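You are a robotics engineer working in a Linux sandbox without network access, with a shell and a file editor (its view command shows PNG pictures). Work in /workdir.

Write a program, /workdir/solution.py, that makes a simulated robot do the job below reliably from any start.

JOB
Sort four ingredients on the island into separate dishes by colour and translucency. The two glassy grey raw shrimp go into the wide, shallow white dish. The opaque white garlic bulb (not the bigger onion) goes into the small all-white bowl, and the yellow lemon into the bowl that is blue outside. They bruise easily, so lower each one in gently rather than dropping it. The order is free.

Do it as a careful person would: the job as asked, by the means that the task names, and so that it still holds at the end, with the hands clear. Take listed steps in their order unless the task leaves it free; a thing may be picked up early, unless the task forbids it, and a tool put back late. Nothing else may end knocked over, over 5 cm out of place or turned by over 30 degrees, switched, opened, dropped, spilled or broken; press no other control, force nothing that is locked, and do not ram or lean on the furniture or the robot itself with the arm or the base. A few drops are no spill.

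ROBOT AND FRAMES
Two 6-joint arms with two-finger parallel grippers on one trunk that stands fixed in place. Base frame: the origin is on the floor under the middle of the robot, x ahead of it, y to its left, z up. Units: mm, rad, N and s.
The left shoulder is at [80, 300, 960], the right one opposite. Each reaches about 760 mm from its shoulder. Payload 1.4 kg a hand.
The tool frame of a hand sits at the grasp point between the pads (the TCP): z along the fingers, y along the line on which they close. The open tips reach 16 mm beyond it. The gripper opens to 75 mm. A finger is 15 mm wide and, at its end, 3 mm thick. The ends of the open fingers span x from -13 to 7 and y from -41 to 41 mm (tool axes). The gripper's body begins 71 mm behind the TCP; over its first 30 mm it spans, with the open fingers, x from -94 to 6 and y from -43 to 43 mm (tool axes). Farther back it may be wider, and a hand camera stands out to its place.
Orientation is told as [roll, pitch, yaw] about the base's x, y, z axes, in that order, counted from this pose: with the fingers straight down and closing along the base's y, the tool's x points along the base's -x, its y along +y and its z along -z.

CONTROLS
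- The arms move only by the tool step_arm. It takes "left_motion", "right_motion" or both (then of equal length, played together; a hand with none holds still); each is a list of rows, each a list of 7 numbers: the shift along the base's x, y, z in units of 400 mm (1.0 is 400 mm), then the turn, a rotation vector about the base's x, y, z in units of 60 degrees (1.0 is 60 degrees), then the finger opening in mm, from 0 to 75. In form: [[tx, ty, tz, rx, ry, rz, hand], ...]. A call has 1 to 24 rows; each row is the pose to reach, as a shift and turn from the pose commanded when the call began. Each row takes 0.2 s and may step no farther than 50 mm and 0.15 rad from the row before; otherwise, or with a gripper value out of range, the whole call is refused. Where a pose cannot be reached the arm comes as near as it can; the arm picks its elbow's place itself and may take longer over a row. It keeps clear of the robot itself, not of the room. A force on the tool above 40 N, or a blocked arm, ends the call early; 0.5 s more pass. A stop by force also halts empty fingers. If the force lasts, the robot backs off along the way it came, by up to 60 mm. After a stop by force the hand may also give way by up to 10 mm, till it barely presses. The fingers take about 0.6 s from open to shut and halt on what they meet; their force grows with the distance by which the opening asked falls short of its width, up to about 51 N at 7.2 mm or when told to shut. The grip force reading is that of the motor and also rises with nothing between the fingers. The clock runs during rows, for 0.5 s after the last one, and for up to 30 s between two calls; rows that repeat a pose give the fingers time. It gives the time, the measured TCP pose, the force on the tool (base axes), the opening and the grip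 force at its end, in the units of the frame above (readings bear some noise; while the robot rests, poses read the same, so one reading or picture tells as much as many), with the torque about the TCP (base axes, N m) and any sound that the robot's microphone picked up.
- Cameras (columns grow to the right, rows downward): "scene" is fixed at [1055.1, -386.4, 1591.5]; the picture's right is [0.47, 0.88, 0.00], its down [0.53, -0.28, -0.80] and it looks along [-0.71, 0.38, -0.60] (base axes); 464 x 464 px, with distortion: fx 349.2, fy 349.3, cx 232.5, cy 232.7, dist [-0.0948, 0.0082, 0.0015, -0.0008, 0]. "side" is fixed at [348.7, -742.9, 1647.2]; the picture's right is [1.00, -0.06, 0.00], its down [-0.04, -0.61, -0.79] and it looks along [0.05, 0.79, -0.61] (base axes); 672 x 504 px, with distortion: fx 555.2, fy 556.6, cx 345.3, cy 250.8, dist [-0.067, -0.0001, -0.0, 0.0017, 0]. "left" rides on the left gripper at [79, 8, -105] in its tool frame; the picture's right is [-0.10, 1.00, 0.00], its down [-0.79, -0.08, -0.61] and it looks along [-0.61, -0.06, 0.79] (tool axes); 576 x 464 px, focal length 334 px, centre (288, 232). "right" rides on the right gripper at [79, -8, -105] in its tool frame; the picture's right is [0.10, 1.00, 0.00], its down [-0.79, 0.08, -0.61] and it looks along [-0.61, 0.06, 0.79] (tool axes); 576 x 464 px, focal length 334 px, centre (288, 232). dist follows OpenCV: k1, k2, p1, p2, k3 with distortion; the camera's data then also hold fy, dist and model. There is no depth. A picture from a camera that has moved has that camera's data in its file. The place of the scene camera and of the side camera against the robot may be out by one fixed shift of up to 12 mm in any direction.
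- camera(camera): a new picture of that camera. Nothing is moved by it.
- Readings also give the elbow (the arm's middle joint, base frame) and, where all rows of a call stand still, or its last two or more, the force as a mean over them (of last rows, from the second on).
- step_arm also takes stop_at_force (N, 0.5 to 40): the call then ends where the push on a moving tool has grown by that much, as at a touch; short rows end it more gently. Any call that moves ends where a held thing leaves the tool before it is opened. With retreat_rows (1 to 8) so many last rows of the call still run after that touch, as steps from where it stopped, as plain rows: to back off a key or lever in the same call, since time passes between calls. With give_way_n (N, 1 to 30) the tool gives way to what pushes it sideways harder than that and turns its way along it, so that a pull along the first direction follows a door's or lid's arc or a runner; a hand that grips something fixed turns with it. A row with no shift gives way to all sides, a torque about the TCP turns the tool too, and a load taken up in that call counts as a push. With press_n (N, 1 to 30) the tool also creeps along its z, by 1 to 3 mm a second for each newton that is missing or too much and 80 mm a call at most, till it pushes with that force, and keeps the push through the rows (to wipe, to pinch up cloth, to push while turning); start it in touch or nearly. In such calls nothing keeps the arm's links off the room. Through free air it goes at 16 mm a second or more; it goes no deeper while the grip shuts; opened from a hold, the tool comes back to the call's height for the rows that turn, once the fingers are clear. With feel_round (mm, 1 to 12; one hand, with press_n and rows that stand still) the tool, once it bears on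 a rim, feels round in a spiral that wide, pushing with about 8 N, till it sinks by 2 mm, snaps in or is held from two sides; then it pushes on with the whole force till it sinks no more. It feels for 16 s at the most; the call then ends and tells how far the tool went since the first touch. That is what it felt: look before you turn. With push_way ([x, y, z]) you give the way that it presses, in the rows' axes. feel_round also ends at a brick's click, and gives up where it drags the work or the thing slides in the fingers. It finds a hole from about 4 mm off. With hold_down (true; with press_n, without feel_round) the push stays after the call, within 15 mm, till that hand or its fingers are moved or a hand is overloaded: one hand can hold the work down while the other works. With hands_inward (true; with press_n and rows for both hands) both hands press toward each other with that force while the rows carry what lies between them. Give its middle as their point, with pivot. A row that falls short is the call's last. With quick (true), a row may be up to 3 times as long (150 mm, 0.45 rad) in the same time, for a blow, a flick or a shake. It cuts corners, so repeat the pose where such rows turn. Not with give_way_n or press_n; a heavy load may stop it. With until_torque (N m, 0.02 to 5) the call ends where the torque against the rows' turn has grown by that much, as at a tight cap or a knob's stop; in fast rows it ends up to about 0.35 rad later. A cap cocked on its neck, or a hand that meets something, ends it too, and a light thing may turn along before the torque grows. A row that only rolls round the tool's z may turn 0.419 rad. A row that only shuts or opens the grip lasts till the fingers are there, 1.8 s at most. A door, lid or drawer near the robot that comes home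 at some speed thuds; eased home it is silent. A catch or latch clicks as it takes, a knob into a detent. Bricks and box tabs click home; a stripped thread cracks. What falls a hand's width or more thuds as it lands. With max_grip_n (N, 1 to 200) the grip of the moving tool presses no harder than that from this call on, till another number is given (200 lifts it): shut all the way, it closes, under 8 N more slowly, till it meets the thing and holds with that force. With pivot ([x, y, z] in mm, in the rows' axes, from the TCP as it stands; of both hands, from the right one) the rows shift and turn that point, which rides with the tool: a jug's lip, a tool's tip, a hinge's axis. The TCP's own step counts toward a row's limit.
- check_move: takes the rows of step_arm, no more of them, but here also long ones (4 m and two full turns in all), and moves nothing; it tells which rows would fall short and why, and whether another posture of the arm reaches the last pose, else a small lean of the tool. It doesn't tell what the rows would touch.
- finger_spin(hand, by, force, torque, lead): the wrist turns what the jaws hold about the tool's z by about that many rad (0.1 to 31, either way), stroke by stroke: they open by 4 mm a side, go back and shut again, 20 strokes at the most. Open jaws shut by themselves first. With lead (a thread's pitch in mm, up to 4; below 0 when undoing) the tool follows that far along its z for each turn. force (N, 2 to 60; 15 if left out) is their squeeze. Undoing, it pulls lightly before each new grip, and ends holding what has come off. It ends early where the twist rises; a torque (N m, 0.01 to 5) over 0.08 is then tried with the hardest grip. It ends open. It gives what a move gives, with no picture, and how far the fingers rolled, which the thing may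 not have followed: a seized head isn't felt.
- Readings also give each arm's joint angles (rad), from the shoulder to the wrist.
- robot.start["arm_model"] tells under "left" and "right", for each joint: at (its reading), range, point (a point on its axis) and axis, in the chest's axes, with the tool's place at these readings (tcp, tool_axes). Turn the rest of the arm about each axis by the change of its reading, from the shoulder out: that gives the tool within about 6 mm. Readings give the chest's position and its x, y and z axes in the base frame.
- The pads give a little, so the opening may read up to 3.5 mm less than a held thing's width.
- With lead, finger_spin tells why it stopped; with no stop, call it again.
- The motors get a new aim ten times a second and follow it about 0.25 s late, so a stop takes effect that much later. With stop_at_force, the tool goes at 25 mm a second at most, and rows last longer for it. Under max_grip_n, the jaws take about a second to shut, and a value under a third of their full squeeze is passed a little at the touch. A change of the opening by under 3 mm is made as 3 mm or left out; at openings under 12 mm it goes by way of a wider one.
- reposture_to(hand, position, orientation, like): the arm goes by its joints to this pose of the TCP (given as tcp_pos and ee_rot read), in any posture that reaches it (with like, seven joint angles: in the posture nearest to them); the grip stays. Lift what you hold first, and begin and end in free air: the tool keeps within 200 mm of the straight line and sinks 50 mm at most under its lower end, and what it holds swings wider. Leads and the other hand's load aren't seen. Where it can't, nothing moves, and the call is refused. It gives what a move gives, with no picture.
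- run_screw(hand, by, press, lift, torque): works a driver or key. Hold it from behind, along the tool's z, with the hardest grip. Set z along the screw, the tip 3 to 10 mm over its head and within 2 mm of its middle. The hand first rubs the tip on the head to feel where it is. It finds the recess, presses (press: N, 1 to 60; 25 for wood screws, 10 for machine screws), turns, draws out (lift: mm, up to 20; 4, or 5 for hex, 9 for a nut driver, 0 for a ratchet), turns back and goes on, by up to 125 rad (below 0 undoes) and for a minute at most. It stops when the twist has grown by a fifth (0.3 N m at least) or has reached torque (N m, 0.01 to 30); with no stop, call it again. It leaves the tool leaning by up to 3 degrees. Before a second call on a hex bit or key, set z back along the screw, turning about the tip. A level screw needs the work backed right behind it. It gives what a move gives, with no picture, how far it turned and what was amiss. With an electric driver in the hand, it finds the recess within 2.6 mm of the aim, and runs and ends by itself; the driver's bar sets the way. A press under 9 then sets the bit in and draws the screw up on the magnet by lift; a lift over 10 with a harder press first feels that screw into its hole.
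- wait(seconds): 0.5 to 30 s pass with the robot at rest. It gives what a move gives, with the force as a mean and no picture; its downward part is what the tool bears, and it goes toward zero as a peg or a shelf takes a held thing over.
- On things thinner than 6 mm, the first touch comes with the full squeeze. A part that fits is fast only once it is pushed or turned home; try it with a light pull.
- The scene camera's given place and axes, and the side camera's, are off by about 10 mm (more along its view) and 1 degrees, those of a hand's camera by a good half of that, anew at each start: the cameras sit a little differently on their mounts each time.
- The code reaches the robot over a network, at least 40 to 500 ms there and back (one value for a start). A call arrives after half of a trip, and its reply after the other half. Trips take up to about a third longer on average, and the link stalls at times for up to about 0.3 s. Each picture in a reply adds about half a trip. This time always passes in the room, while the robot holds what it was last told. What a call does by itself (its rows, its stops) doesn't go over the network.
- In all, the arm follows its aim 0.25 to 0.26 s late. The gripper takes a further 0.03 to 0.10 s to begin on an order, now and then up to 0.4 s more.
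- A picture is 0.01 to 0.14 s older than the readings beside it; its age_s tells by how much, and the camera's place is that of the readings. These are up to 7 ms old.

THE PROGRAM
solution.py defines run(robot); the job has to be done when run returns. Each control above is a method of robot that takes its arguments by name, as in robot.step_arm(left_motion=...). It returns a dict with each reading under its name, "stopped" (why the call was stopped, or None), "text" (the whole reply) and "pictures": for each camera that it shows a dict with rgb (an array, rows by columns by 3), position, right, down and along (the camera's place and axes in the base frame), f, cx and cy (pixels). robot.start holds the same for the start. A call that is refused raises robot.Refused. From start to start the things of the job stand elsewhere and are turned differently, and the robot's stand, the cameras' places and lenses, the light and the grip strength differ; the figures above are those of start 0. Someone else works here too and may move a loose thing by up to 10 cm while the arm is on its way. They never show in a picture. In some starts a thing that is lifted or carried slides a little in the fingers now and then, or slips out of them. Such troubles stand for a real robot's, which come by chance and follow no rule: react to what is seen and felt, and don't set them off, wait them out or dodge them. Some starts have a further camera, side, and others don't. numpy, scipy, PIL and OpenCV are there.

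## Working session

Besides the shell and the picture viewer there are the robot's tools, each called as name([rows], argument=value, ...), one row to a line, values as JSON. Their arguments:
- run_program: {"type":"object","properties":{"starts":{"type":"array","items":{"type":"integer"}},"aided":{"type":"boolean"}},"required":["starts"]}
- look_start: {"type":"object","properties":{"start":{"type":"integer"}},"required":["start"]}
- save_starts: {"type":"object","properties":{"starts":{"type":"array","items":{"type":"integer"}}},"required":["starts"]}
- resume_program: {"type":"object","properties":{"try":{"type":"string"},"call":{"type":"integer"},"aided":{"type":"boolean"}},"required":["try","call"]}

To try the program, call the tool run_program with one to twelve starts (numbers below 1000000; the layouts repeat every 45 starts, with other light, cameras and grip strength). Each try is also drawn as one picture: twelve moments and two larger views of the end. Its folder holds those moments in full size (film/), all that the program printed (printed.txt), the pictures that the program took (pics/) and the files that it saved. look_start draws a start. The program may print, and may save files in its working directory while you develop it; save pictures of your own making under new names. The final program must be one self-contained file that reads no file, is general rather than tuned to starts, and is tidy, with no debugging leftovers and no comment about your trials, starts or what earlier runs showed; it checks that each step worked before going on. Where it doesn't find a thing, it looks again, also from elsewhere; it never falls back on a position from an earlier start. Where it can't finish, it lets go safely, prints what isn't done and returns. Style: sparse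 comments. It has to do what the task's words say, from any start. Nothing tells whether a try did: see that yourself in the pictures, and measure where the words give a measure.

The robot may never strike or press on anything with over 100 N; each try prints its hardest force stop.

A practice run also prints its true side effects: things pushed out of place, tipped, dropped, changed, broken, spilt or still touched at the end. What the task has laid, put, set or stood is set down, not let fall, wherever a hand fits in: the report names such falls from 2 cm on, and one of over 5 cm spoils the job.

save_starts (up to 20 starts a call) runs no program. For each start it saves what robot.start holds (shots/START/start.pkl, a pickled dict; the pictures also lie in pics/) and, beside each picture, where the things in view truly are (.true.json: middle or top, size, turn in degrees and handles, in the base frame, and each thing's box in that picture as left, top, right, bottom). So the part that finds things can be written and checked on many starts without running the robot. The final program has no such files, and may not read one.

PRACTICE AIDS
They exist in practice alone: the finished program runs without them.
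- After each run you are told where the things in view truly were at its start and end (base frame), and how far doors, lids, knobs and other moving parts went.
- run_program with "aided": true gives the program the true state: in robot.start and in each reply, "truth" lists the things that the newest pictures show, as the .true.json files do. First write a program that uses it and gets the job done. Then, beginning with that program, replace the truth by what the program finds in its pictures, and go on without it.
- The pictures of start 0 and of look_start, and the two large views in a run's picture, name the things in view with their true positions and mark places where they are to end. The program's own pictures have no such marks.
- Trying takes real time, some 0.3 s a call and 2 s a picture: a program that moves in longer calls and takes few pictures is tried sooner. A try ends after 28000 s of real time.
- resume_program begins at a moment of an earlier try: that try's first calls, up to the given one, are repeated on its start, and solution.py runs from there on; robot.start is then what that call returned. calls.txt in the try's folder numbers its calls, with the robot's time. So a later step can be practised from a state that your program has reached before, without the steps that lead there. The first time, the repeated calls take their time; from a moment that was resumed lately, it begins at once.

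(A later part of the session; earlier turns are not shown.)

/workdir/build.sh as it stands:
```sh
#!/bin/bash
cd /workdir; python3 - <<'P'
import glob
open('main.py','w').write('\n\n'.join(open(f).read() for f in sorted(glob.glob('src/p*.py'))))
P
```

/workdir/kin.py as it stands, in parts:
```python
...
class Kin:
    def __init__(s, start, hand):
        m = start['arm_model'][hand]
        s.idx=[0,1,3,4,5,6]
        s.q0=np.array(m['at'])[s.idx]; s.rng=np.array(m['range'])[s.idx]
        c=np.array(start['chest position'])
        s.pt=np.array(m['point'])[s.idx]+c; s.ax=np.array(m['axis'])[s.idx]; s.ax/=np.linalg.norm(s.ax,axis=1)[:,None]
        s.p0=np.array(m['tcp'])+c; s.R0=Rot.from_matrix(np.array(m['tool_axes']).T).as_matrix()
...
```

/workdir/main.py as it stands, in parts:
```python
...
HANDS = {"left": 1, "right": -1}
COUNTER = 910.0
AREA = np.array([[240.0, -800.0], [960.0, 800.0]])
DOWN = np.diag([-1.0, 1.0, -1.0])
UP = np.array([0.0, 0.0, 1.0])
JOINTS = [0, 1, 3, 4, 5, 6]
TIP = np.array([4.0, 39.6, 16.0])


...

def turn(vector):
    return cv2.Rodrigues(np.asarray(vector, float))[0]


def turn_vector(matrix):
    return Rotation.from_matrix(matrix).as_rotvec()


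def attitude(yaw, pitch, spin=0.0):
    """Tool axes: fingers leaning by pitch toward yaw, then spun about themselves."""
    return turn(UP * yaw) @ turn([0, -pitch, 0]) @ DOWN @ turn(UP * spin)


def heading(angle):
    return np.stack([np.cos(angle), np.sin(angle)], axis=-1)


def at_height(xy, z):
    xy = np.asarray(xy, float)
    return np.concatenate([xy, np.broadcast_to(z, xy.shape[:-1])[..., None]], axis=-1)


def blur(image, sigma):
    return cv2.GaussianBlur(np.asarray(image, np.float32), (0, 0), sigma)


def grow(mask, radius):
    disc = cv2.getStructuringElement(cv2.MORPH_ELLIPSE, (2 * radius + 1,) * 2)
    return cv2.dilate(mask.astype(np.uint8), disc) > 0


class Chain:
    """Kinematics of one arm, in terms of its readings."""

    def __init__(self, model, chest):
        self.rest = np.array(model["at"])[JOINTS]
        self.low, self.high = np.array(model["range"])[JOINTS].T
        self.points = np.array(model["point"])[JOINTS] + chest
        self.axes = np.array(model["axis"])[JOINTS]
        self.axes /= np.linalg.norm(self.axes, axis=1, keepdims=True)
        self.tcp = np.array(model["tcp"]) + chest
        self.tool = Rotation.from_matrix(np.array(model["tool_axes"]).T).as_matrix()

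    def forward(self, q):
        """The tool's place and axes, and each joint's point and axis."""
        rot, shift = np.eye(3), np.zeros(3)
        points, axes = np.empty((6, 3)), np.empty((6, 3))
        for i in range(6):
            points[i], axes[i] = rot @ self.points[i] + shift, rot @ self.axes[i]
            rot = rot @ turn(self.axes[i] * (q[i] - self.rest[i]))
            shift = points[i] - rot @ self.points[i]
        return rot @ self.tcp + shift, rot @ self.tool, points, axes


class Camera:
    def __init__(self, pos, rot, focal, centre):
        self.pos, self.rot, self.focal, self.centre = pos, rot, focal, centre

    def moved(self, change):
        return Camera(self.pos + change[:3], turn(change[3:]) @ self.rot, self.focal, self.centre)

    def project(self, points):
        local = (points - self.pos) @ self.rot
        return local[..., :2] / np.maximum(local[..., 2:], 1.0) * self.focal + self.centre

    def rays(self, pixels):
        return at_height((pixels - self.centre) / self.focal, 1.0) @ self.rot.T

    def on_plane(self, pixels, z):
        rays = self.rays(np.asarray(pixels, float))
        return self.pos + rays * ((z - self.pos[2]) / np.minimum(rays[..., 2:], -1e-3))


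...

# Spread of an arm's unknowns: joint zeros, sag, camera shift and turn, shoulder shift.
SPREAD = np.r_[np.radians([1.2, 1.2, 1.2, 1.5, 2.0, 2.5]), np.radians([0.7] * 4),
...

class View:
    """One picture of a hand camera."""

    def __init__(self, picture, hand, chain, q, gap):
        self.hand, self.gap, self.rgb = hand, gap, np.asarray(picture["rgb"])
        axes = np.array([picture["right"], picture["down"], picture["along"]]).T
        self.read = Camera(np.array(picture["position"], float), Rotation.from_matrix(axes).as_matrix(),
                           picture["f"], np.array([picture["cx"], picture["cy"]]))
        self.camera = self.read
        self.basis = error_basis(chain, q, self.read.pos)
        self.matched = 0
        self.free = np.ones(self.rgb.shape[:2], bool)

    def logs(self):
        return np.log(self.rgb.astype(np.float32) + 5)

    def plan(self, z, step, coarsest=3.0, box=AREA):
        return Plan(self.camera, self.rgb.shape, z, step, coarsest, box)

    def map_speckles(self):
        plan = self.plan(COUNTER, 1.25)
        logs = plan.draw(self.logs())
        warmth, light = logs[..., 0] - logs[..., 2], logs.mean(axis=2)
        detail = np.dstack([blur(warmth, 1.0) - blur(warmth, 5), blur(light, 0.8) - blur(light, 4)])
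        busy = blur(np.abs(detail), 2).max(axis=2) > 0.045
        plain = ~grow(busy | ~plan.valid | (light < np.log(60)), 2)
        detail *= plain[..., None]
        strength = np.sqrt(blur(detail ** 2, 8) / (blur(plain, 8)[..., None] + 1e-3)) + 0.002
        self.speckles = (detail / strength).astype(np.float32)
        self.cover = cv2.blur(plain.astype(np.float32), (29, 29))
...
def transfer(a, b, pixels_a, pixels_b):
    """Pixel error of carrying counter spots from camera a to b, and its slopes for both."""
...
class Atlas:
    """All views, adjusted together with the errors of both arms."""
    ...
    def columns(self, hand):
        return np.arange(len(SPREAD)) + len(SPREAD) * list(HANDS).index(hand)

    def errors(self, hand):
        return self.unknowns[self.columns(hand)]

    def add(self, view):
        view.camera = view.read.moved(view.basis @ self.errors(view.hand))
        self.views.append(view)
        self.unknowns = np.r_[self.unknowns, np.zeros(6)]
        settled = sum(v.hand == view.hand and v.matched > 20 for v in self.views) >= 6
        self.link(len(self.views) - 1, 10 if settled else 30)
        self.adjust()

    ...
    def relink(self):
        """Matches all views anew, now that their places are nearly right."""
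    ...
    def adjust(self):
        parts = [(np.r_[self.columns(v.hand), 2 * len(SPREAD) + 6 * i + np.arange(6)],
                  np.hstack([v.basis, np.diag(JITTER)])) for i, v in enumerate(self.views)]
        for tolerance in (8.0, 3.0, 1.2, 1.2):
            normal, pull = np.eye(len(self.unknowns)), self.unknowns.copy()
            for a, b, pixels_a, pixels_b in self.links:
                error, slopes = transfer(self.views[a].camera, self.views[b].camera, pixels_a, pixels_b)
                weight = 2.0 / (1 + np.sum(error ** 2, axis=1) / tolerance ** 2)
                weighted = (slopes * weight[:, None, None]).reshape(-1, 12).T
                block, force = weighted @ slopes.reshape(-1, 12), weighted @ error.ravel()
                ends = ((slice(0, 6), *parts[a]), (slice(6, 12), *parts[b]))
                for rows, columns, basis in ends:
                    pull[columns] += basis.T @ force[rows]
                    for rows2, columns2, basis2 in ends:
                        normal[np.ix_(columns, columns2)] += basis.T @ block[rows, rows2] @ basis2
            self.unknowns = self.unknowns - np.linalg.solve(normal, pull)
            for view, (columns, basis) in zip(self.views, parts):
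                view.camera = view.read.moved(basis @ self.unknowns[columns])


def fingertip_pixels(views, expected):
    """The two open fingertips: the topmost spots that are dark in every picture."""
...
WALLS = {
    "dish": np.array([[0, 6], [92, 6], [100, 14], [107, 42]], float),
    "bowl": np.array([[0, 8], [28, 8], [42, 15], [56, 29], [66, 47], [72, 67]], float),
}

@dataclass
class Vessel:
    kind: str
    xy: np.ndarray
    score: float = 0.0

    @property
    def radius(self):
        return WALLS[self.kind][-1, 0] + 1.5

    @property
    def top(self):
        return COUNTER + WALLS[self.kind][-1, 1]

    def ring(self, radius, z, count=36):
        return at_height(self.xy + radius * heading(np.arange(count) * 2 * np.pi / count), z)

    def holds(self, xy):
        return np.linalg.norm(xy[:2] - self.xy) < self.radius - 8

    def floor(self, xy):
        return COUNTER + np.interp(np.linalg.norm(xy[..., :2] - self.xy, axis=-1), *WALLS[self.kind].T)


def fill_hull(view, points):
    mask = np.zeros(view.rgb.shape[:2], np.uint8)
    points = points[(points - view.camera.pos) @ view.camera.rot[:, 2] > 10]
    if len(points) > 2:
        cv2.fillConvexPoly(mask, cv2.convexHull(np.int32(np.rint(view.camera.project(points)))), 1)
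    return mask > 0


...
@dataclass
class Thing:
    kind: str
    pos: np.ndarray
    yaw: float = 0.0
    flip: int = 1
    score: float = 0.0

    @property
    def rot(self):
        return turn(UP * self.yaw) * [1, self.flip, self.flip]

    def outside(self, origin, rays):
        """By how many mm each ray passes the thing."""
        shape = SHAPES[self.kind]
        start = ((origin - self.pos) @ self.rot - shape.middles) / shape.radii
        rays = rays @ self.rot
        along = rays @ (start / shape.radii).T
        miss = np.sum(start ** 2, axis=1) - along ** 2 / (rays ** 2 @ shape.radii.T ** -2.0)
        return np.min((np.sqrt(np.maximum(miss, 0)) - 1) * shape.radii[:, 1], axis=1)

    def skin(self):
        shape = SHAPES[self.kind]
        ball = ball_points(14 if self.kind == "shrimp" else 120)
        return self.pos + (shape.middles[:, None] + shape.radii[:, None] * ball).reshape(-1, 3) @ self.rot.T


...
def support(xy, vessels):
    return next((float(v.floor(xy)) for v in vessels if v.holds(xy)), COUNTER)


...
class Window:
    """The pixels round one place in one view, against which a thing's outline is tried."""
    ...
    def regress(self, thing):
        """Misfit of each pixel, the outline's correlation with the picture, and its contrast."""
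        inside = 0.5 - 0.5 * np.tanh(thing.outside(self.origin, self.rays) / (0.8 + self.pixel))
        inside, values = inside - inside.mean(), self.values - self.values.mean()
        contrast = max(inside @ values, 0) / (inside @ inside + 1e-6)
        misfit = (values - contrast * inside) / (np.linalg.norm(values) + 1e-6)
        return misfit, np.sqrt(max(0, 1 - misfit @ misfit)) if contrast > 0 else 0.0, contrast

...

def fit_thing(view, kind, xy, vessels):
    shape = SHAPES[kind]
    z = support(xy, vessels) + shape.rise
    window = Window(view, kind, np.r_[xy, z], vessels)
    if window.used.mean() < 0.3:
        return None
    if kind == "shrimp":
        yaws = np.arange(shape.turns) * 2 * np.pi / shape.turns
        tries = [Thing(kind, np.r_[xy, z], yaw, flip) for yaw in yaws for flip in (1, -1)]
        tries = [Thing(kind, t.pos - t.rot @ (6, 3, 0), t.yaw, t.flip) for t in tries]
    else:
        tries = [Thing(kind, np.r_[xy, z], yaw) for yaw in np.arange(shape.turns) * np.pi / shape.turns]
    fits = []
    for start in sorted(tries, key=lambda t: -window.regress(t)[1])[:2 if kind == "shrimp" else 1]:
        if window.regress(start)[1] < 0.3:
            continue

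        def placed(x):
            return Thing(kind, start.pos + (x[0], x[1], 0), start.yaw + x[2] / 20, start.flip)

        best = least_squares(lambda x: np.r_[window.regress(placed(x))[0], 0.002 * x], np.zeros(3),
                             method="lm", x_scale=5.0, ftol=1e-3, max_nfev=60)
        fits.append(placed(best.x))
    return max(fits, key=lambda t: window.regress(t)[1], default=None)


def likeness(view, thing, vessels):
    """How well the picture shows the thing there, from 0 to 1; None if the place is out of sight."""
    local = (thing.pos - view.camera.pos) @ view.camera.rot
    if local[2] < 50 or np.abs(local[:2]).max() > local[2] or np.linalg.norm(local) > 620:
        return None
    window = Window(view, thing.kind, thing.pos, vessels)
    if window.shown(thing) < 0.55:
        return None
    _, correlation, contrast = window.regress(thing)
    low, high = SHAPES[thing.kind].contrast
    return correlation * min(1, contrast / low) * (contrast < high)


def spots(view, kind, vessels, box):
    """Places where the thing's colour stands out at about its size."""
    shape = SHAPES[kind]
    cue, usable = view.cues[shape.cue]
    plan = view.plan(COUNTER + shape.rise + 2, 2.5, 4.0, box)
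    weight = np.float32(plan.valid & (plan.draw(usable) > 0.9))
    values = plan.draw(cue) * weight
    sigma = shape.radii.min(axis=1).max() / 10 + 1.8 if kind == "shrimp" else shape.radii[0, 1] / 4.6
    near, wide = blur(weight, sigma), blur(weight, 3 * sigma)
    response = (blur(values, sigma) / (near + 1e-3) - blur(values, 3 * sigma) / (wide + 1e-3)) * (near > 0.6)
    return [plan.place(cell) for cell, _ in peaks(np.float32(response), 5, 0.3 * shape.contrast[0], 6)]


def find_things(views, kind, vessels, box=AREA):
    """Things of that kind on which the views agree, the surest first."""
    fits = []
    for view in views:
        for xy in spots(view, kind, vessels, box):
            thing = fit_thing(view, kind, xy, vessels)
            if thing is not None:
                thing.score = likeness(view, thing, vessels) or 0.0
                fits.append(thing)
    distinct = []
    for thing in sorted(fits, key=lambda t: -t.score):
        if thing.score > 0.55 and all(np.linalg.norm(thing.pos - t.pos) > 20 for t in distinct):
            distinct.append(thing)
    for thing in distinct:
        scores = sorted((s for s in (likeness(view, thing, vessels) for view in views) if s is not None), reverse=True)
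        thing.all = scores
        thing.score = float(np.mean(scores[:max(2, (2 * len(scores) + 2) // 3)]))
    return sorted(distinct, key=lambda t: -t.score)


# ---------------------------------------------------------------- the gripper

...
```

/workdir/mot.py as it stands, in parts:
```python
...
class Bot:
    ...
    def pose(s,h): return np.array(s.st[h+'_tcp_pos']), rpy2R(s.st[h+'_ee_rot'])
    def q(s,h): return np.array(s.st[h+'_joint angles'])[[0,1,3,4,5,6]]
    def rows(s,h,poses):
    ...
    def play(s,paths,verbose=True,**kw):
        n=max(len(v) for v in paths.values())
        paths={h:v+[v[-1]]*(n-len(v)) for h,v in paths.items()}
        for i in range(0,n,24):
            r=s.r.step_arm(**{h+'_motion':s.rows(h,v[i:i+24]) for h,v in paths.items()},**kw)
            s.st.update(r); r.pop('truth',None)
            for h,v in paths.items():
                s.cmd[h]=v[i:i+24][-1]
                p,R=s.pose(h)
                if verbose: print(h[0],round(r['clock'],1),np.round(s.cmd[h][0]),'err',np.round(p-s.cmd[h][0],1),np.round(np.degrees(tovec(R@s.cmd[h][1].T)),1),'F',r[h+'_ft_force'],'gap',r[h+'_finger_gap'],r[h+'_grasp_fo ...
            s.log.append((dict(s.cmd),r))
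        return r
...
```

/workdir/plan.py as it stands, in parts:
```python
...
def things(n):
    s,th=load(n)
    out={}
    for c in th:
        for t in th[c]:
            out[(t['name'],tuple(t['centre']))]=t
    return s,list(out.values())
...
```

```bash
cd /workdir && python3 - <<'E'
s=open('src/p1_geom.py').read()
a=s.index("def turn(vector)"); b=s.index("def heading(")
s=s[:a]+'''def turn(vector):
    vector = np.asarray(vector, float)
    return Rotation.from_rotvec(vector.reshape(-1, 3)).as_matrix().reshape(*vector.shape, 3)


def turn_vector(matrix):
    return Rotation.from_matrix(matrix.reshape(-1, 3, 3)).as_rotvec().reshape(matrix.shape[:-1])


def inverse(matrix):
    return np.swapaxes(matrix, -1, -2)


def apply(matrix, vector):
    return np.einsum("...ij,...j->...i", matrix, vector)


def attitude(yaw, pitch, tilt=0.0):
    """Tool axes: fingers leaning by pitch toward yaw, and sideways by tilt."""
    yaw, pitch, tilt = (np.asarray(angle, float)[..., None] for angle in (yaw, pitch, tilt))
    return turn(yaw * UP) @ turn(tilt * (1, 0, 0)) @ turn(pitch * (0, -1, 0)) @ DOWN


def combinations(*choices):
    return [grid.ravel() for grid in np.meshgrid(*choices, indexing="ij")]


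def wrapped(angle):
    return (angle + np.pi) % (2 * np.pi) - np.pi


'''+s[b:]
a=s.index("class Chain:"); b=s.index("class Camera:")
s=s[:a]+'''class Chain:
    """Kinematics of one arm, for any number of postures at once."""

    def __init__(self, model, chest):
        self.rest = np.array(model["at"])[JOINTS]
        self.low, self.high = np.array(model["range"])[JOINTS].T
        self.points = np.array(model["point"])[JOINTS] + chest
        self.axes = np.array(model["axis"])[JOINTS]
        self.axes /= np.linalg.norm(self.axes, axis=1, keepdims=True)
        self.tcp = np.array(model["tcp"]) + chest
        self.tool = Rotation.from_matrix(np.array(model["tool_axes"]).T).as_matrix()
        upper, fore = np.diff(self.points[1:4], axis=0)
        straight = self.rest[2] - np.arctan2(np.cross(upper, fore) @ self.axes[2], upper @ fore)
        self.low[2] = max(self.low[2], straight + 0.2)

    def forward(self, q):
        """The tool's place and axes, and each joint's point and axis."""
        turns = turn((q - self.rest)[..., None] * self.axes)
        rot, shift = np.broadcast_to(np.eye(3), (*q.shape[:-1], 3, 3)), 0.0
        points, axes = [], []
        for i in range(6):
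            points.append(rot @ self.points[i] + shift)
            axes.append(rot @ self.axes[i])
            rot = rot @ turns[..., i, :, :]
            shift = points[i] - rot @ self.points[i]
        return rot @ self.tcp + shift, rot @ self.tool, np.stack(points, -2), np.stack(axes, -2)

    def load(self, q):
        """The hand's weight as each joint feels it."""
        tcp, rot, points, axes = self.forward(q)
        lever = (tcp - 150 * rot[..., 2])[..., None, :] - points
        return np.sum(np.cross(lever, -UP) * axes, axis=-1) / 300

    def bent(self, q, errors):
        """Like forward, for the arm as it truly stands at these readings."""
        tcp, rot, points, axes = self.forward(q + errors[ZEROS] + self.load(q) * np.pad(errors[SAG], 1))
        return tcp + errors[SHOULDER], rot, points + errors[SHOULDER], axes


'''+s[b:]
s=s.replace('''TIP = np.array([4.0, 39.6, 16.0])
''','''TIPS = np.array([[4.0, -39.6, 16.0], [4.0, 39.6, 16.0]])

# An arm's unknowns and their spread: joint zeros, sag, camera shift and turn, shoulder shift.
ZEROS, SAG, MOUNT_SHIFT, MOUNT_TURN, SHOULDER = slice(0, 6), slice(6, 10), slice(10, 13), slice(13, 16), slice(16, 19)
SPREAD = np.r_[np.radians([1.2, 1.2, 1.2, 1.5, 2.0, 2.5]), np.radians([0.7] * 4),
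               [7.0] * 3, np.radians([0.7] * 3), [3.0] * 3]
JITTER = np.r_[[0.6] * 3, np.radians([0.15] * 3)]
''')
a=s.index("# Spread of an arm's unknowns"); b=s.index("    def logs(self)")
s=s[:a]+'''class View:
    """One picture of a hand camera."""

    def __init__(self, picture, hand, chain, q, gap):
        self.hand, self.chain, self.q, self.gap = hand, chain, q, gap
        self.rgb = np.asarray(picture["rgb"])
        axes = Rotation.from_matrix(np.array([picture["right"], picture["down"], picture["along"]]).T).as_matrix()
        tcp, rot, points, joint_axes = chain.forward(q)
        self.mounted = Camera((picture["position"] - tcp) @ rot, rot.T @ axes, picture["f"],
                              np.array([picture["cx"], picture["cy"]]))
        joints = np.vstack([np.cross(joint_axes, picture["position"] - points).T, joint_axes.T])
        self.basis = SPREAD * np.hstack([joints, (joints * chain.load(q))[:, 1:5], np.kron(np.eye(2), rot),
                                         np.eye(6)[:, :3]])
        self.matched = 0
        self.free = np.ones(self.rgb.shape[:2], bool)

    def locate(self, errors, jitter):
        tcp, rot, _, _ = self.chain.bent(self.q, errors)
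        camera = self.mounted.moved(np.r_[errors[MOUNT_SHIFT], errors[MOUNT_TURN]])
        self.camera = Camera(tcp + rot @ camera.pos, rot @ camera.rot, camera.focal, camera.centre).moved(jitter)

'''+s[b:]
s=s.replace("        return self.unknowns[self.columns(hand)]\n","        return self.unknowns[self.columns(hand)] * SPREAD\n")
s=s.replace("view.camera = view.read.moved(view.basis @ self.errors(view.hand))","view.locate(self.errors(view.hand), np.zeros(6))")
s=s.replace('''            for view, (columns, basis) in zip(self.views, parts):
                view.camera = view.read.moved(basis @ self.unknowns[columns])''','''            for view, (columns, _) in zip(self.views, parts):
                view.locate(self.errors(view.hand), self.unknowns[columns[-6:]] * JITTER)''')
open('src/p1_geom.py','w').write(s)

s=open('src/p2_find.py').read()
a=s.index("# ---------------------------------------------------------------- the gripper")
s=s[:a].rstrip()+"\n"
s=s.replace('''class Thing:
    kind: str
    pos: np.ndarray
    yaw: float = 0.0
    flip: int = 1
    score: float = 0.0

    @property
    def rot(self):
        return turn(UP * self.yaw) * [1, self.flip, self.flip]
''','''class Thing:
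    kind: str
    pos: np.ndarray
    rot: np.ndarray
    score: float = 0.0

    @property
    def yaw(self):
        return np.arctan2(self.rot[1, 0], self.rot[0, 0])
''')
a=s.index("def fit_thing("); b=s.index("def likeness(")
s=s[:a]+'''def refine(windows, start):
    """Slides and turns the thing on its support till its outline suits the pictures best."""
    def placed(x):
        return Thing(start.kind, start.pos + (x[0], x[1], 0), turn(UP * x[2] / 20) @ start.rot)

    def misfit(x):
        thing = placed(x)
        return np.concatenate([0.002 * x] + [window.regress(thing)[0] for window in windows])

    best = least_squares(misfit, np.zeros(3), method="lm", x_scale=5.0, ftol=1e-3, max_nfev=60)
    thing = placed(best.x)
    thing.score = -best.cost
    return thing


def fit_thing(views, kind, xy, vessels):
    shape = SHAPES[kind]
    pos = np.r_[xy, support(xy, vessels) + shape.rise]
    windows = [window for window in (Window(view, kind, pos, vessels) for view in views) if window.used.mean() > 0.3]
    rots = [turn(UP * yaw) * (1, side, side) for yaw in shape.yaws for side in shape.sides]
    tries = [Thing(kind, pos - rot @ shape.heart, rot) for rot in rots]
    for thing in tries:
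        thing.score = sum(window.regress(thing)[1] for window in windows)
    tries = [t for t in sorted(tries, key=lambda t: -t.score) if t.score > 0.3 * len(windows)]
    return max((refine(windows, t) for t in tries[:1 + len(rots) // 12]), key=lambda t: t.score, default=None)


'''+s[b:]
a=s.index("@dataclass\nclass Shape"); b=s.index("@dataclass\nclass Thing")
s=s[:a]+'''@dataclass
class Shape:
    """Ellipsoids about the middle of a thing that lies on a level top, and the colour that tells it."""
    middles: np.ndarray
    radii: np.ndarray
    rise: float
    cue: str
    contrast: tuple
    blob: float
    yaws: tuple = (0.0,)
    sides: tuple = (1,)
    heart: tuple = (0.0, 0.0, 0.0)


def egg(*radii):
    return np.zeros((1, 3)), np.array([radii])


# Along a shrimp from head to tail: x, y, radius.
SPINE = np.array([[17.5, -8, 6], [15.5, -2, 7], [11, 3.5, 7], [4.5, 7, 6.6], [-2.5, 8.2, 5.9],
                  [-9, 6.8, 5], [-14.5, 3.2, 4], [-18.5, -1.5, 3.1], [-21, -6.5, 2.5]])
SHAPES = {
    "shrimp": Shape(at_height(SPINE[:, :2], 0.0), SPINE[:, 2:] * [1.1, 1.1, 0.92], 6.5, "pink", (0.028, 0.16), 6.0,
                    tuple(np.arange(12) * np.pi / 6), (1, -1), (6.0, 3.0, 0.0)),
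    "garlic": Shape(*egg(27.0, 27.0, 21.5), 21.0, "pink", (0.02, 0.16), 15.0),
    "lemon": Shape(*egg(38.5, 29.0, 28.5), 28.5, "yellow", (0.6, 1.2), 15.0, tuple(np.arange(4) * np.pi / 4)),
    "jar lid": Shape(*egg(21.0, 21.0, 13.0), 94.0, "yellow", (0.5, 1.2), 11.0),
}


'''+s[b:]
s=s.replace('sigma = shape.radii.min(axis=1).max() / 10 + 1.8 if kind == "shrimp" else shape.radii[0, 1] / 4.6','sigma = shape.blob / plan.step')
a=s.index("def find_things(")
s=s[:a]+'''def find_things(views, kind, vessels, box=AREA):
    """Things of that kind on which the views agree, the surest first."""
    fits = []
    for view in views:
        for xy in spots(view, kind, vessels, box):
            thing = fit_thing([view], kind, xy, vessels)
            if thing is not None:
                thing.score = likeness(view, thing, vessels) or 0.0
                fits.append(thing)
    distinct = []
    for thing in sorted(fits, key=lambda t: -t.score):
        if thing.score > 0.55 and all(np.linalg.norm(thing.pos - t.pos) > 20 for t in distinct):
            distinct.append(thing)
    for thing in distinct:
        scores = sorted((s for s in (likeness(view, thing, vessels) for view in views) if s is not None), reverse=True)
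        scores = scores[:max(2, (2 * len(scores) + 2) // 3)]
        thing.score = float(np.mean(scores)) - 0.15 * (len(scores) < min(2, len(views)))
    return sorted(distinct, key=lambda t: -t.score)
'''
open('src/p2_find.py','w').write(s)
E
cat > src/p3_arm.py <<'E'
# ---------------------------------------------------------------- the gripper and what it must keep clear of

# Sections of a finger: z, front x, thickness.
FINGER = np.array([[16, -6, 3], [0, -15, 6.5], [-10, -23, 10], [-46, -52, 24], [-48, -75, 24], [-60, -75, 24]], float)


def finger_corners(gap, side, sections=FINGER):
    return np.array([[[x, side * (gap / 2 + y), z] for x, y in ((front, 0), (front, thick), (7, thick), (7, 0))]
                     for z, front, thick in sections])


def box_corners(low, high):
    return np.array([[[low[0], low[1], z], [low[0], high[1], z], [high[0], high[1], z], [high[0], low[1], z]]
                     for z in (low[2], high[2])], float)


def edge_points(corners, apart):
    """Points along the edges of a solid that is given by its four-cornered sections."""
    starts = np.vstack([corners.reshape(-1, 3), corners[:-1].reshape(-1, 3)])
    ends = np.vstack([np.roll(corners, 1, axis=1).reshape(-1, 3), corners[1:].reshape(-1, 3)])
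    return np.vstack([np.linspace(a, b, int(np.linalg.norm(a - b) / apart) + 1, endpoint=False)
                      for a, b in zip(starts, ends)])


def finger_points(gap):
    return np.vstack([edge_points(finger_corners(gap, side), 9.0) for side in (1, -1)])


# The rails, the body, the wrist, the camera's stalk and the camera.
HOUSING = np.vstack([edge_points(box_corners(low, high), 14.0) for low, high in (
    ((-75, -50, -75), (7, 50, -60)), ((-94, -43, -101), (6, 43, -71)), ((-110, -30, -190), (-12, 30, -101)),
    ((6, -18, -135), (70, 18, -105)), ((70, -24, -132), (102, 24, -96)))])


def mask_gripper(view, pos, rot):
    parts = [finger_corners(view.gap, side, FINGER[:4]) for side in (1, -1)]
    parts.append(box_corners((-75, -62, -80), (7, 62, -47)))
    hidden = np.any([fill_hull(view, pos + part.reshape(-1, 3) @ rot.T) for part in parts], axis=0)
    bottom = np.arange(len(hidden))[:, None] > 0.72 * len(hidden)
    view.free = ~grow(hidden | np.maximum.accumulate(hidden & bottom, axis=0), 4)


def wall_distances(wall, size=260):
    """Signed distance from a dish, by radius and height in mm."""
    solid = np.zeros((size, size), np.uint8)
    outline = np.vstack([wall, wall[-1] + (4, 1), (wall[-1, 0] + 4, 0), (0, 0)])
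    cv2.fillPoly(solid, [np.int32(np.rint(outline[:, ::-1]))], 1)
    outside, inside = (cv2.distanceTransform(m, cv2.DIST_L2, cv2.DIST_MASK_PRECISE) for m in (1 - solid, solid))
    return outside - inside


WALL_DISTANCES = {kind: wall_distances(wall) for kind, wall in WALLS.items()}


def clearance(points, obstacles):
    """The least distance from each set of points to the dishes and things."""
    least = np.full(points.shape[:-2], 200.0)
    for obstacle in obstacles:
        if isinstance(obstacle, Vessel):
            table = WALL_DISTANCES[obstacle.kind]
            cells = (np.linalg.norm(points[..., :2] - obstacle.xy, axis=-1), points[..., 2] - COUNTER)
            distance = table[tuple(np.clip(cell + 0.5, 0, len(table) - 1).astype(int) for cell in cells)]
        elif obstacle.kind == "jar lid":
            offset = points - obstacle.pos
            distance = np.maximum(np.linalg.norm(offset[..., :2], axis=-1) - 25, offset[..., 2] - 12)
        else:
            shape = SHAPES[obstacle.kind]
            radii = np.max(np.abs(shape.middles) + shape.radii, axis=0) + 3
            distance = (np.linalg.norm((points - obstacle.pos) @ obstacle.rot / radii, axis=-1) - 1) * radii.min()
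        least = np.minimum(least, distance.min(axis=-1))
    return least


def placed_at(pos, rot, points):
    return pos[..., None, :] + points @ inverse(rot)


def headroom(points):
    return points[..., 2].min(axis=-1) - COUNTER


# ---------------------------------------------------------------- the arms

class Setback(Exception):
    """A step did not work and has to be tried anew."""


class Arm:
    """One arm. Poses are the true ones, as far as the atlas has calibrated them."""

    def __init__(self, start, hand, atlas):
        self.hand, self.atlas = hand, atlas
        self.chain = Chain(start["arm_model"][hand], np.array(start["chest position"]))
        self.read(start)
        self.sent, self.trim = self.q, np.zeros(6)
        self.opening = 75.0
        self.lens, self.tip_shift = np.zeros(3), np.zeros(3)
        self.held = None

    def read(self, reply):
        self.q = np.array(reply[self.hand + "_joint angles"])[JOINTS]
        self.gap = reply[self.hand + "_finger_gap"]

    def calibrate_tips(self, views):
        """Finds where the fingertips are against the camera, whose mount differs."""
        camera = views[0].mounted
        pixels = fingertip_pixels(views, camera.project(TIPS))
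        self.lens = camera.pos
        if pixels is not None:
            fit = least_squares(lambda shift: (camera.project(TIPS + shift) - pixels).ravel(), np.zeros(3))
            if np.linalg.norm(fit.x) < 25 and np.abs(fit.fun).max() < 3:
                self.tip_shift = fit.x
                return
        self.tip_shift = -self.atlas.errors(self.hand)[MOUNT_SHIFT]

    def forward(self, q):
        errors = self.atlas.errors(self.hand)
        tcp, rot, points, axes = self.chain.bent(q, errors)
        mount = turn(errors[MOUNT_TURN])
        offset = self.lens + errors[MOUNT_SHIFT] + mount @ (self.tip_shift - self.lens)
        return tcp + rot @ offset, rot @ mount, points, axes

    @property
    def pose(self):
        return self.forward(self.q)[:2]

    def pose_in(self, view):
        rot = view.camera.rot @ view.mounted.rot.T
        return view.camera.pos + rot @ (self.tip_shift - view.mounted.pos), rot

    def bearing(self, pos):
        offset = pos[..., :2] - self.chain.points[0, :2]
        return np.arctan2(offset[..., 1], offset[..., 0])

    def distance(self, pos):
        return np.linalg.norm(pos[:2] - self.chain.points[1, :2])

    def solve(self, pos, rot, spare=0.06):
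        """Joint angles for the poses, and which of them are within reach."""
        low, high = self.chain.low + spare, self.chain.high - spare
        q = np.tile([0.0, 0.7, 1.5, 0.6, np.pi / 2, 0.0], (len(pos), 1))
        q[:, 0] = -self.bearing(pos)
        q[:, 5] = np.clip(wrapped(np.arctan2(-rot[:, 0, 1], rot[:, 1, 1]) + q[:, 0]), low[5], high[5])
        weights = np.array([1, 1, 1, 200, 200, 200.0])
        busy = np.arange(len(pos))
        for _ in range(25):
            tcp, axes_now, points, axes = self.forward(q[busy])
            error = np.hstack([pos[busy] - tcp, turn_vector(rot[busy] @ inverse(axes_now))]) * weights
            slopes = np.concatenate([np.cross(axes, tcp[:, None] - points), axes], axis=2) * weights
            step = np.linalg.solve(slopes @ inverse(slopes) + 60 * np.eye(6), slopes @ error[..., None])[..., 0]
            step /= np.maximum(np.abs(step).max(axis=1, keepdims=True) / 0.4, 1)
            q[busy] = np.clip(q[busy] + step, low, high)
            busy = busy[np.linalg.norm(error, axis=1) > 0.3]
            if len(busy) == 0:
                break
        return q, ~np.isin(np.arange(len(pos)), busy)

    def reach(self, pos, rot):
        """Joint angles for the pose, the fingers leaning outward as little as it takes; None if there are none."""
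        outward = np.r_[heading(self.bearing(pos) - np.pi / 2), 0]
        rots = turn(np.radians(np.arange(0, 62, 3))[:, None] * outward) @ rot
        q, reached = self.solve(np.tile(pos, (len(rots), 1)), rots)
        return q[np.argmax(reached)] if reached.any() else None

    def path(self, start, goal, step):
        """Postures between two, no farther apart than the step at the tool."""
        for count in range(1, 400):
            postures = np.linspace(start, goal, count + 1)
            tcp, rot, _, _ = self.chain.forward(postures)
            if (np.linalg.norm(np.diff(tcp, axis=0), axis=1).max() <= step
                    and np.linalg.norm(turn_vector(rot[1:] @ inverse(rot[:-1])), axis=1).max() <= 0.12):
                break
        return postures[1:]

    def hull(self, q, gap):
        """Points of the hand and of the underside of the arm."""
        tcp, rot, joints, _ = self.forward(q)
        links = np.moveaxis(np.linspace(joints[..., 2, :], joints[..., 3, :], 10), 0, -2) - 40 * UP
        return np.concatenate([placed_at(tcp, rot, np.vstack([finger_points(gap), HOUSING])), links], axis=-2)

    def rows(self, postures):
        tcp, rot, _, _ = self.chain.forward(np.vstack([self.sent, postures]))
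        return np.hstack([(tcp[1:] - tcp[0]) / 400, turn_vector(rot[1:] @ rot[0].T) / np.radians(60),
                          np.full((len(postures), 1), self.opening)]).tolist()
E
./build.sh && cat > t_reg.py <<'E'
from main import *
import pickle,glob,time,sys
def build(d):
    L=pickle.load(open(d+'/log.pkl','rb')); s=L['start']
    A=Atlas(); arms={h:Arm(s,h,A) for h in HANDS}; t=time.time()
    for p in L['pics']:
        if p['cam'] in HANDS:
            v=View(p,p['cam'],arms[p['cam']].chain,p['q'],p['gap']); A.add(v)
    t1=time.time()-t; A.relink()
    e=np.concatenate([np.linalg.norm(transfer(A.views[a].camera,A.views[b].camera,u,w)[0],axis=1) for a,b,u,w in A.links])
    print(d,'t',round(t1,1),round(time.time()-t,1),'n',len(e),'med',np.median(e).round(2),'out',np.mean(e>2).round(3),'jit',A.unknowns[38:].std().round(2))
    for h,arm in arms.items():
        V=[v for v in A.views if v.hand==h]; arm.calibrate_tips(V)
        for v in V: mask_gripper(v,*arm.pose_in(v))
        x=A.errors(h)
        print('   ',h,'tip+mount',(arm.tip_shift+x[10:13]).round(1),np.degrees(x[13:16]).round(1),'dq',np.degrees(x[:10]).round(1),'base',x[16:].round(1), np.abs([arm.pose_in(v)[0]-arm.forward(v.q)[0] for v in V]).max(0).round(1))
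    truth={}
    for p in [s]+L['pics']:
        for t in p['truth']: truth[(t['name'],tuple(t['centre']))]=t
    return A,list(truth.values()),arms
if __name__=='__main__':
    for d in sorted(glob.glob('runs/006_*')):
        A,T,arms=build(d)
        for v in A.views: v.speckles=v.cover=None
        A.arms=arms
        pickle.dump((A,T),open('cache/'+d.split('/')[1]+'.pkl','wb'))
E
rm cache/005*; python3 t_reg.py
```

```text
runs/006_start14 t 3.3 6.0 n 1950 med 0.11 out 0.001 jit 0.67
    left tip+mount [ 0.3 -3.3  0.4] [-0.1 -0.3  0.1] dq [ 1.7 -0.  -0.6 -3.4 -0.7  0.3  0.  -0.1  0.1 -0. ] base [-2.7  1.7 -1.1] [0.6 0.7 0.6]
    right tip+mount [ 4.1  0.2 -1.4] [-0.3 -0.3 -0.3] dq [-2.6 -0.2  0.3  1.2 -1.6 -3.5  0.3  0.1  0.1  0. ] base [ 2.7 -1.7 -0.2] [0.5 0.8 0.5]
runs/006_start17 t 3.3 6.1 n 2108 med 0.13 out 0.0 jit 0.72
    left tip+mount [-0.6  0.3 -3.3] [ 0.3 -0.   0.3] dq [ 0.1 -0.2  0.8 -0.2  0.3 -2.3  0.2  0.2  0.1  0. ] base [-0.4  0.8 -0.1] [0.7 1.1 0.6]
    right tip+mount [-0.2  3.6  0.2] [0.2 0.2 0.3] dq [-0.6 -0.6  0.3  1.3 -0.2  4.3  0.3  0.1  0.1 -0. ] base [ 0.4 -0.8 -0.1] [0.6 1.2 0.3]
runs/006_start22 t 3.3 5.4 n 2297 med 0.12 out 0.002 jit 0.76
    left tip+mount [-2.8 -1.5 -1.1] [ 0.1 -0.3  0.2] dq [ 1.1 -0.5  0.4 -2.9  0.3 -1.3  0.3  0.3  0.  -0. ] base [-1.  -2.2 -0.1] [0.5 1.  1.4]
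    right tip+mount [-0.5 -0.9  2.7] [-0.3  0.  -0.2] dq [-0.7 -0.7 -0.   0.5  1.4 -2.6  0.4 -0.   0.1 -0. ] base [ 1.   2.2 -0.4] [0.4 1.1 0.4]
runs/006_start3 t 3.1 5.9 n 1667 med 0.14 out 0.005 jit 0.91
    left tip+mount [ 1.5 -1.3 -2.6] [ 0.1 -0.6 -0.1] dq [-1.5  0.1  0.9  1.8 -0.6  0.4  0.2  0.3  0.1  0.1] base [1.8 0.4 0.3] [0.6 1.3 1. ]
    right tip+mount [-1.   4.2 -0.2] [-0.2 -0.1  0.1] dq [ 1.4 -0.4 -0.1 -1.3  1.9  1.4  0.3  0.   0.1 -0. ] base [-1.8 -0.4 -0.3] [0.3 1.3 0.7]
runs/006_start35 t 3.3 5.8 n 1916 med 0.12 out 0.0 jit 0.75
    left tip+mount [-0.2 -0.8  0.5] [ 0.1  0.  -0. ] dq [ 1.6 -0.4 -0.2 -1.3 -0.9  0.8  0.3  0.   0.  -0.1] base [-2.2 -0.   0.5] [0.8 1.1 0.5]
    right tip+mount [ 1.1 -0.8 -1.8] [-0.6 -0.4 -0. ] dq [-2.1 -0.3  1.   3.7  2.  -0.5  0.3  0.2  0.2  0.1] base [ 2.2  0.  -0.3] [0.6 1.3 0.6]
runs/006_start37 t 3.2 5.5 n 2026 med 0.09 out 0.0 jit 0.68
    left tip+mount [-0.  -0.2  1.7] [ 0.1 -0.1 -0.2] dq [ 1.  -0.4 -0.  -0.   1.2  2.   0.3  0.   0.   0. ] base [-0.7 -1.7  0.6] [0.5 0.7 0.2]
    right tip+mount [ 1.7  4.2 -3.6] [ 0.5 -0.4 -0.5] dq [-0.2 -0.2  1.1  0.8  2.8 -4.2  0.2  0.3  0.1  0.1] base [0.7 1.7 0.3] [0.7 1.2 0.5]
runs/006_start41 t 3.5 6.2 n 1906 med 0.14 out 0.002 jit 0.69
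    left tip+mount [ 0.2 -1.3 -1.8] [ 0.1  0.1 -0.1] dq [-0.2 -0.4  0.4 -0.2 -1.2  2.   0.2  0.2  0.1 -0. ] base [-0.   0.7 -0.5] [0.7 0.7 0.8]
    right tip+mount [-1.2  2.7 -0. ] [-0.  -0.2 -0.5] dq [-0.3 -0.1  0.5  1.2  0.5 -4.4  0.2  0.2  0.1  0.1] base [ 0.  -0.7  0.7] [0.6 1.  0.5]
runs/006_start5 t 3.9 6.2 n 2056 med 0.14 out 0.001 jit 0.99
    left tip+mount [ 0.9 -2.1 -2.4] [ 0.6 -0.8 -0.1] dq [-1.6 -0.4  1.5  2.9 -1.5  2.3  0.3  0.5  0.2  0.1] base [ 1.5  0.4 -1.1] [0.5 1.2 1. ]
    right tip+mount [-1.9  0.1 -5.9] [ 0.  -0.1 -0.2] dq [ 1.  -0.3  1.4 -0.5  1.2 -0.7  0.2  0.4  0.   0. ] base [-1.5 -0.4 -0.3] [0.5 1.3 0.5]
runs/006_start56 t 3.3 5.4 n 2009 med 0.11 out 0.002 jit 0.76
    left tip+mount [-0.6 -4.6 -0.3] [-0.3  0.  -0.1] dq [-0.2 -0.3  0.2 -0.2 -0.2  1.6  0.3  0.2  0.1 -0.1] base [-0.4  2.  -0.1] [0.7 1.1 1.3]
    right tip+mount [ 2.2 -1.6 -5.1] [-0.8  0.1  0.1] dq [-0.8 -0.2  0.5 -0.8 -1.5  3.7  0.3  0.1  0.2  0. ] base [ 0.4 -2.  -0.9] [0.5 1.  0.5]
runs/006_start6 t 3.0 5.1 n 2082 med 0.14 out 0.0 jit 0.76
    left tip+mount [ 2.6 -0.1 -5.6] [-0.  -0.3  0.2] dq [-0.8 -0.2  1.4  2.5  1.5 -1.1  0.2  0.4  0.1  0.1] base [ 0.9 -0.8 -0.8] [0.5 0.8 0.7]
    right tip+mount [ 2.3  1.8 -3. ] [-0.  -0.7 -0.2] dq [ 0.7 -0.4  0.9  0.1 -0.1 -1.1  0.3  0.3  0.   0.1] base [-0.9  0.8  0.2] [0.7 1.  0.5]
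```

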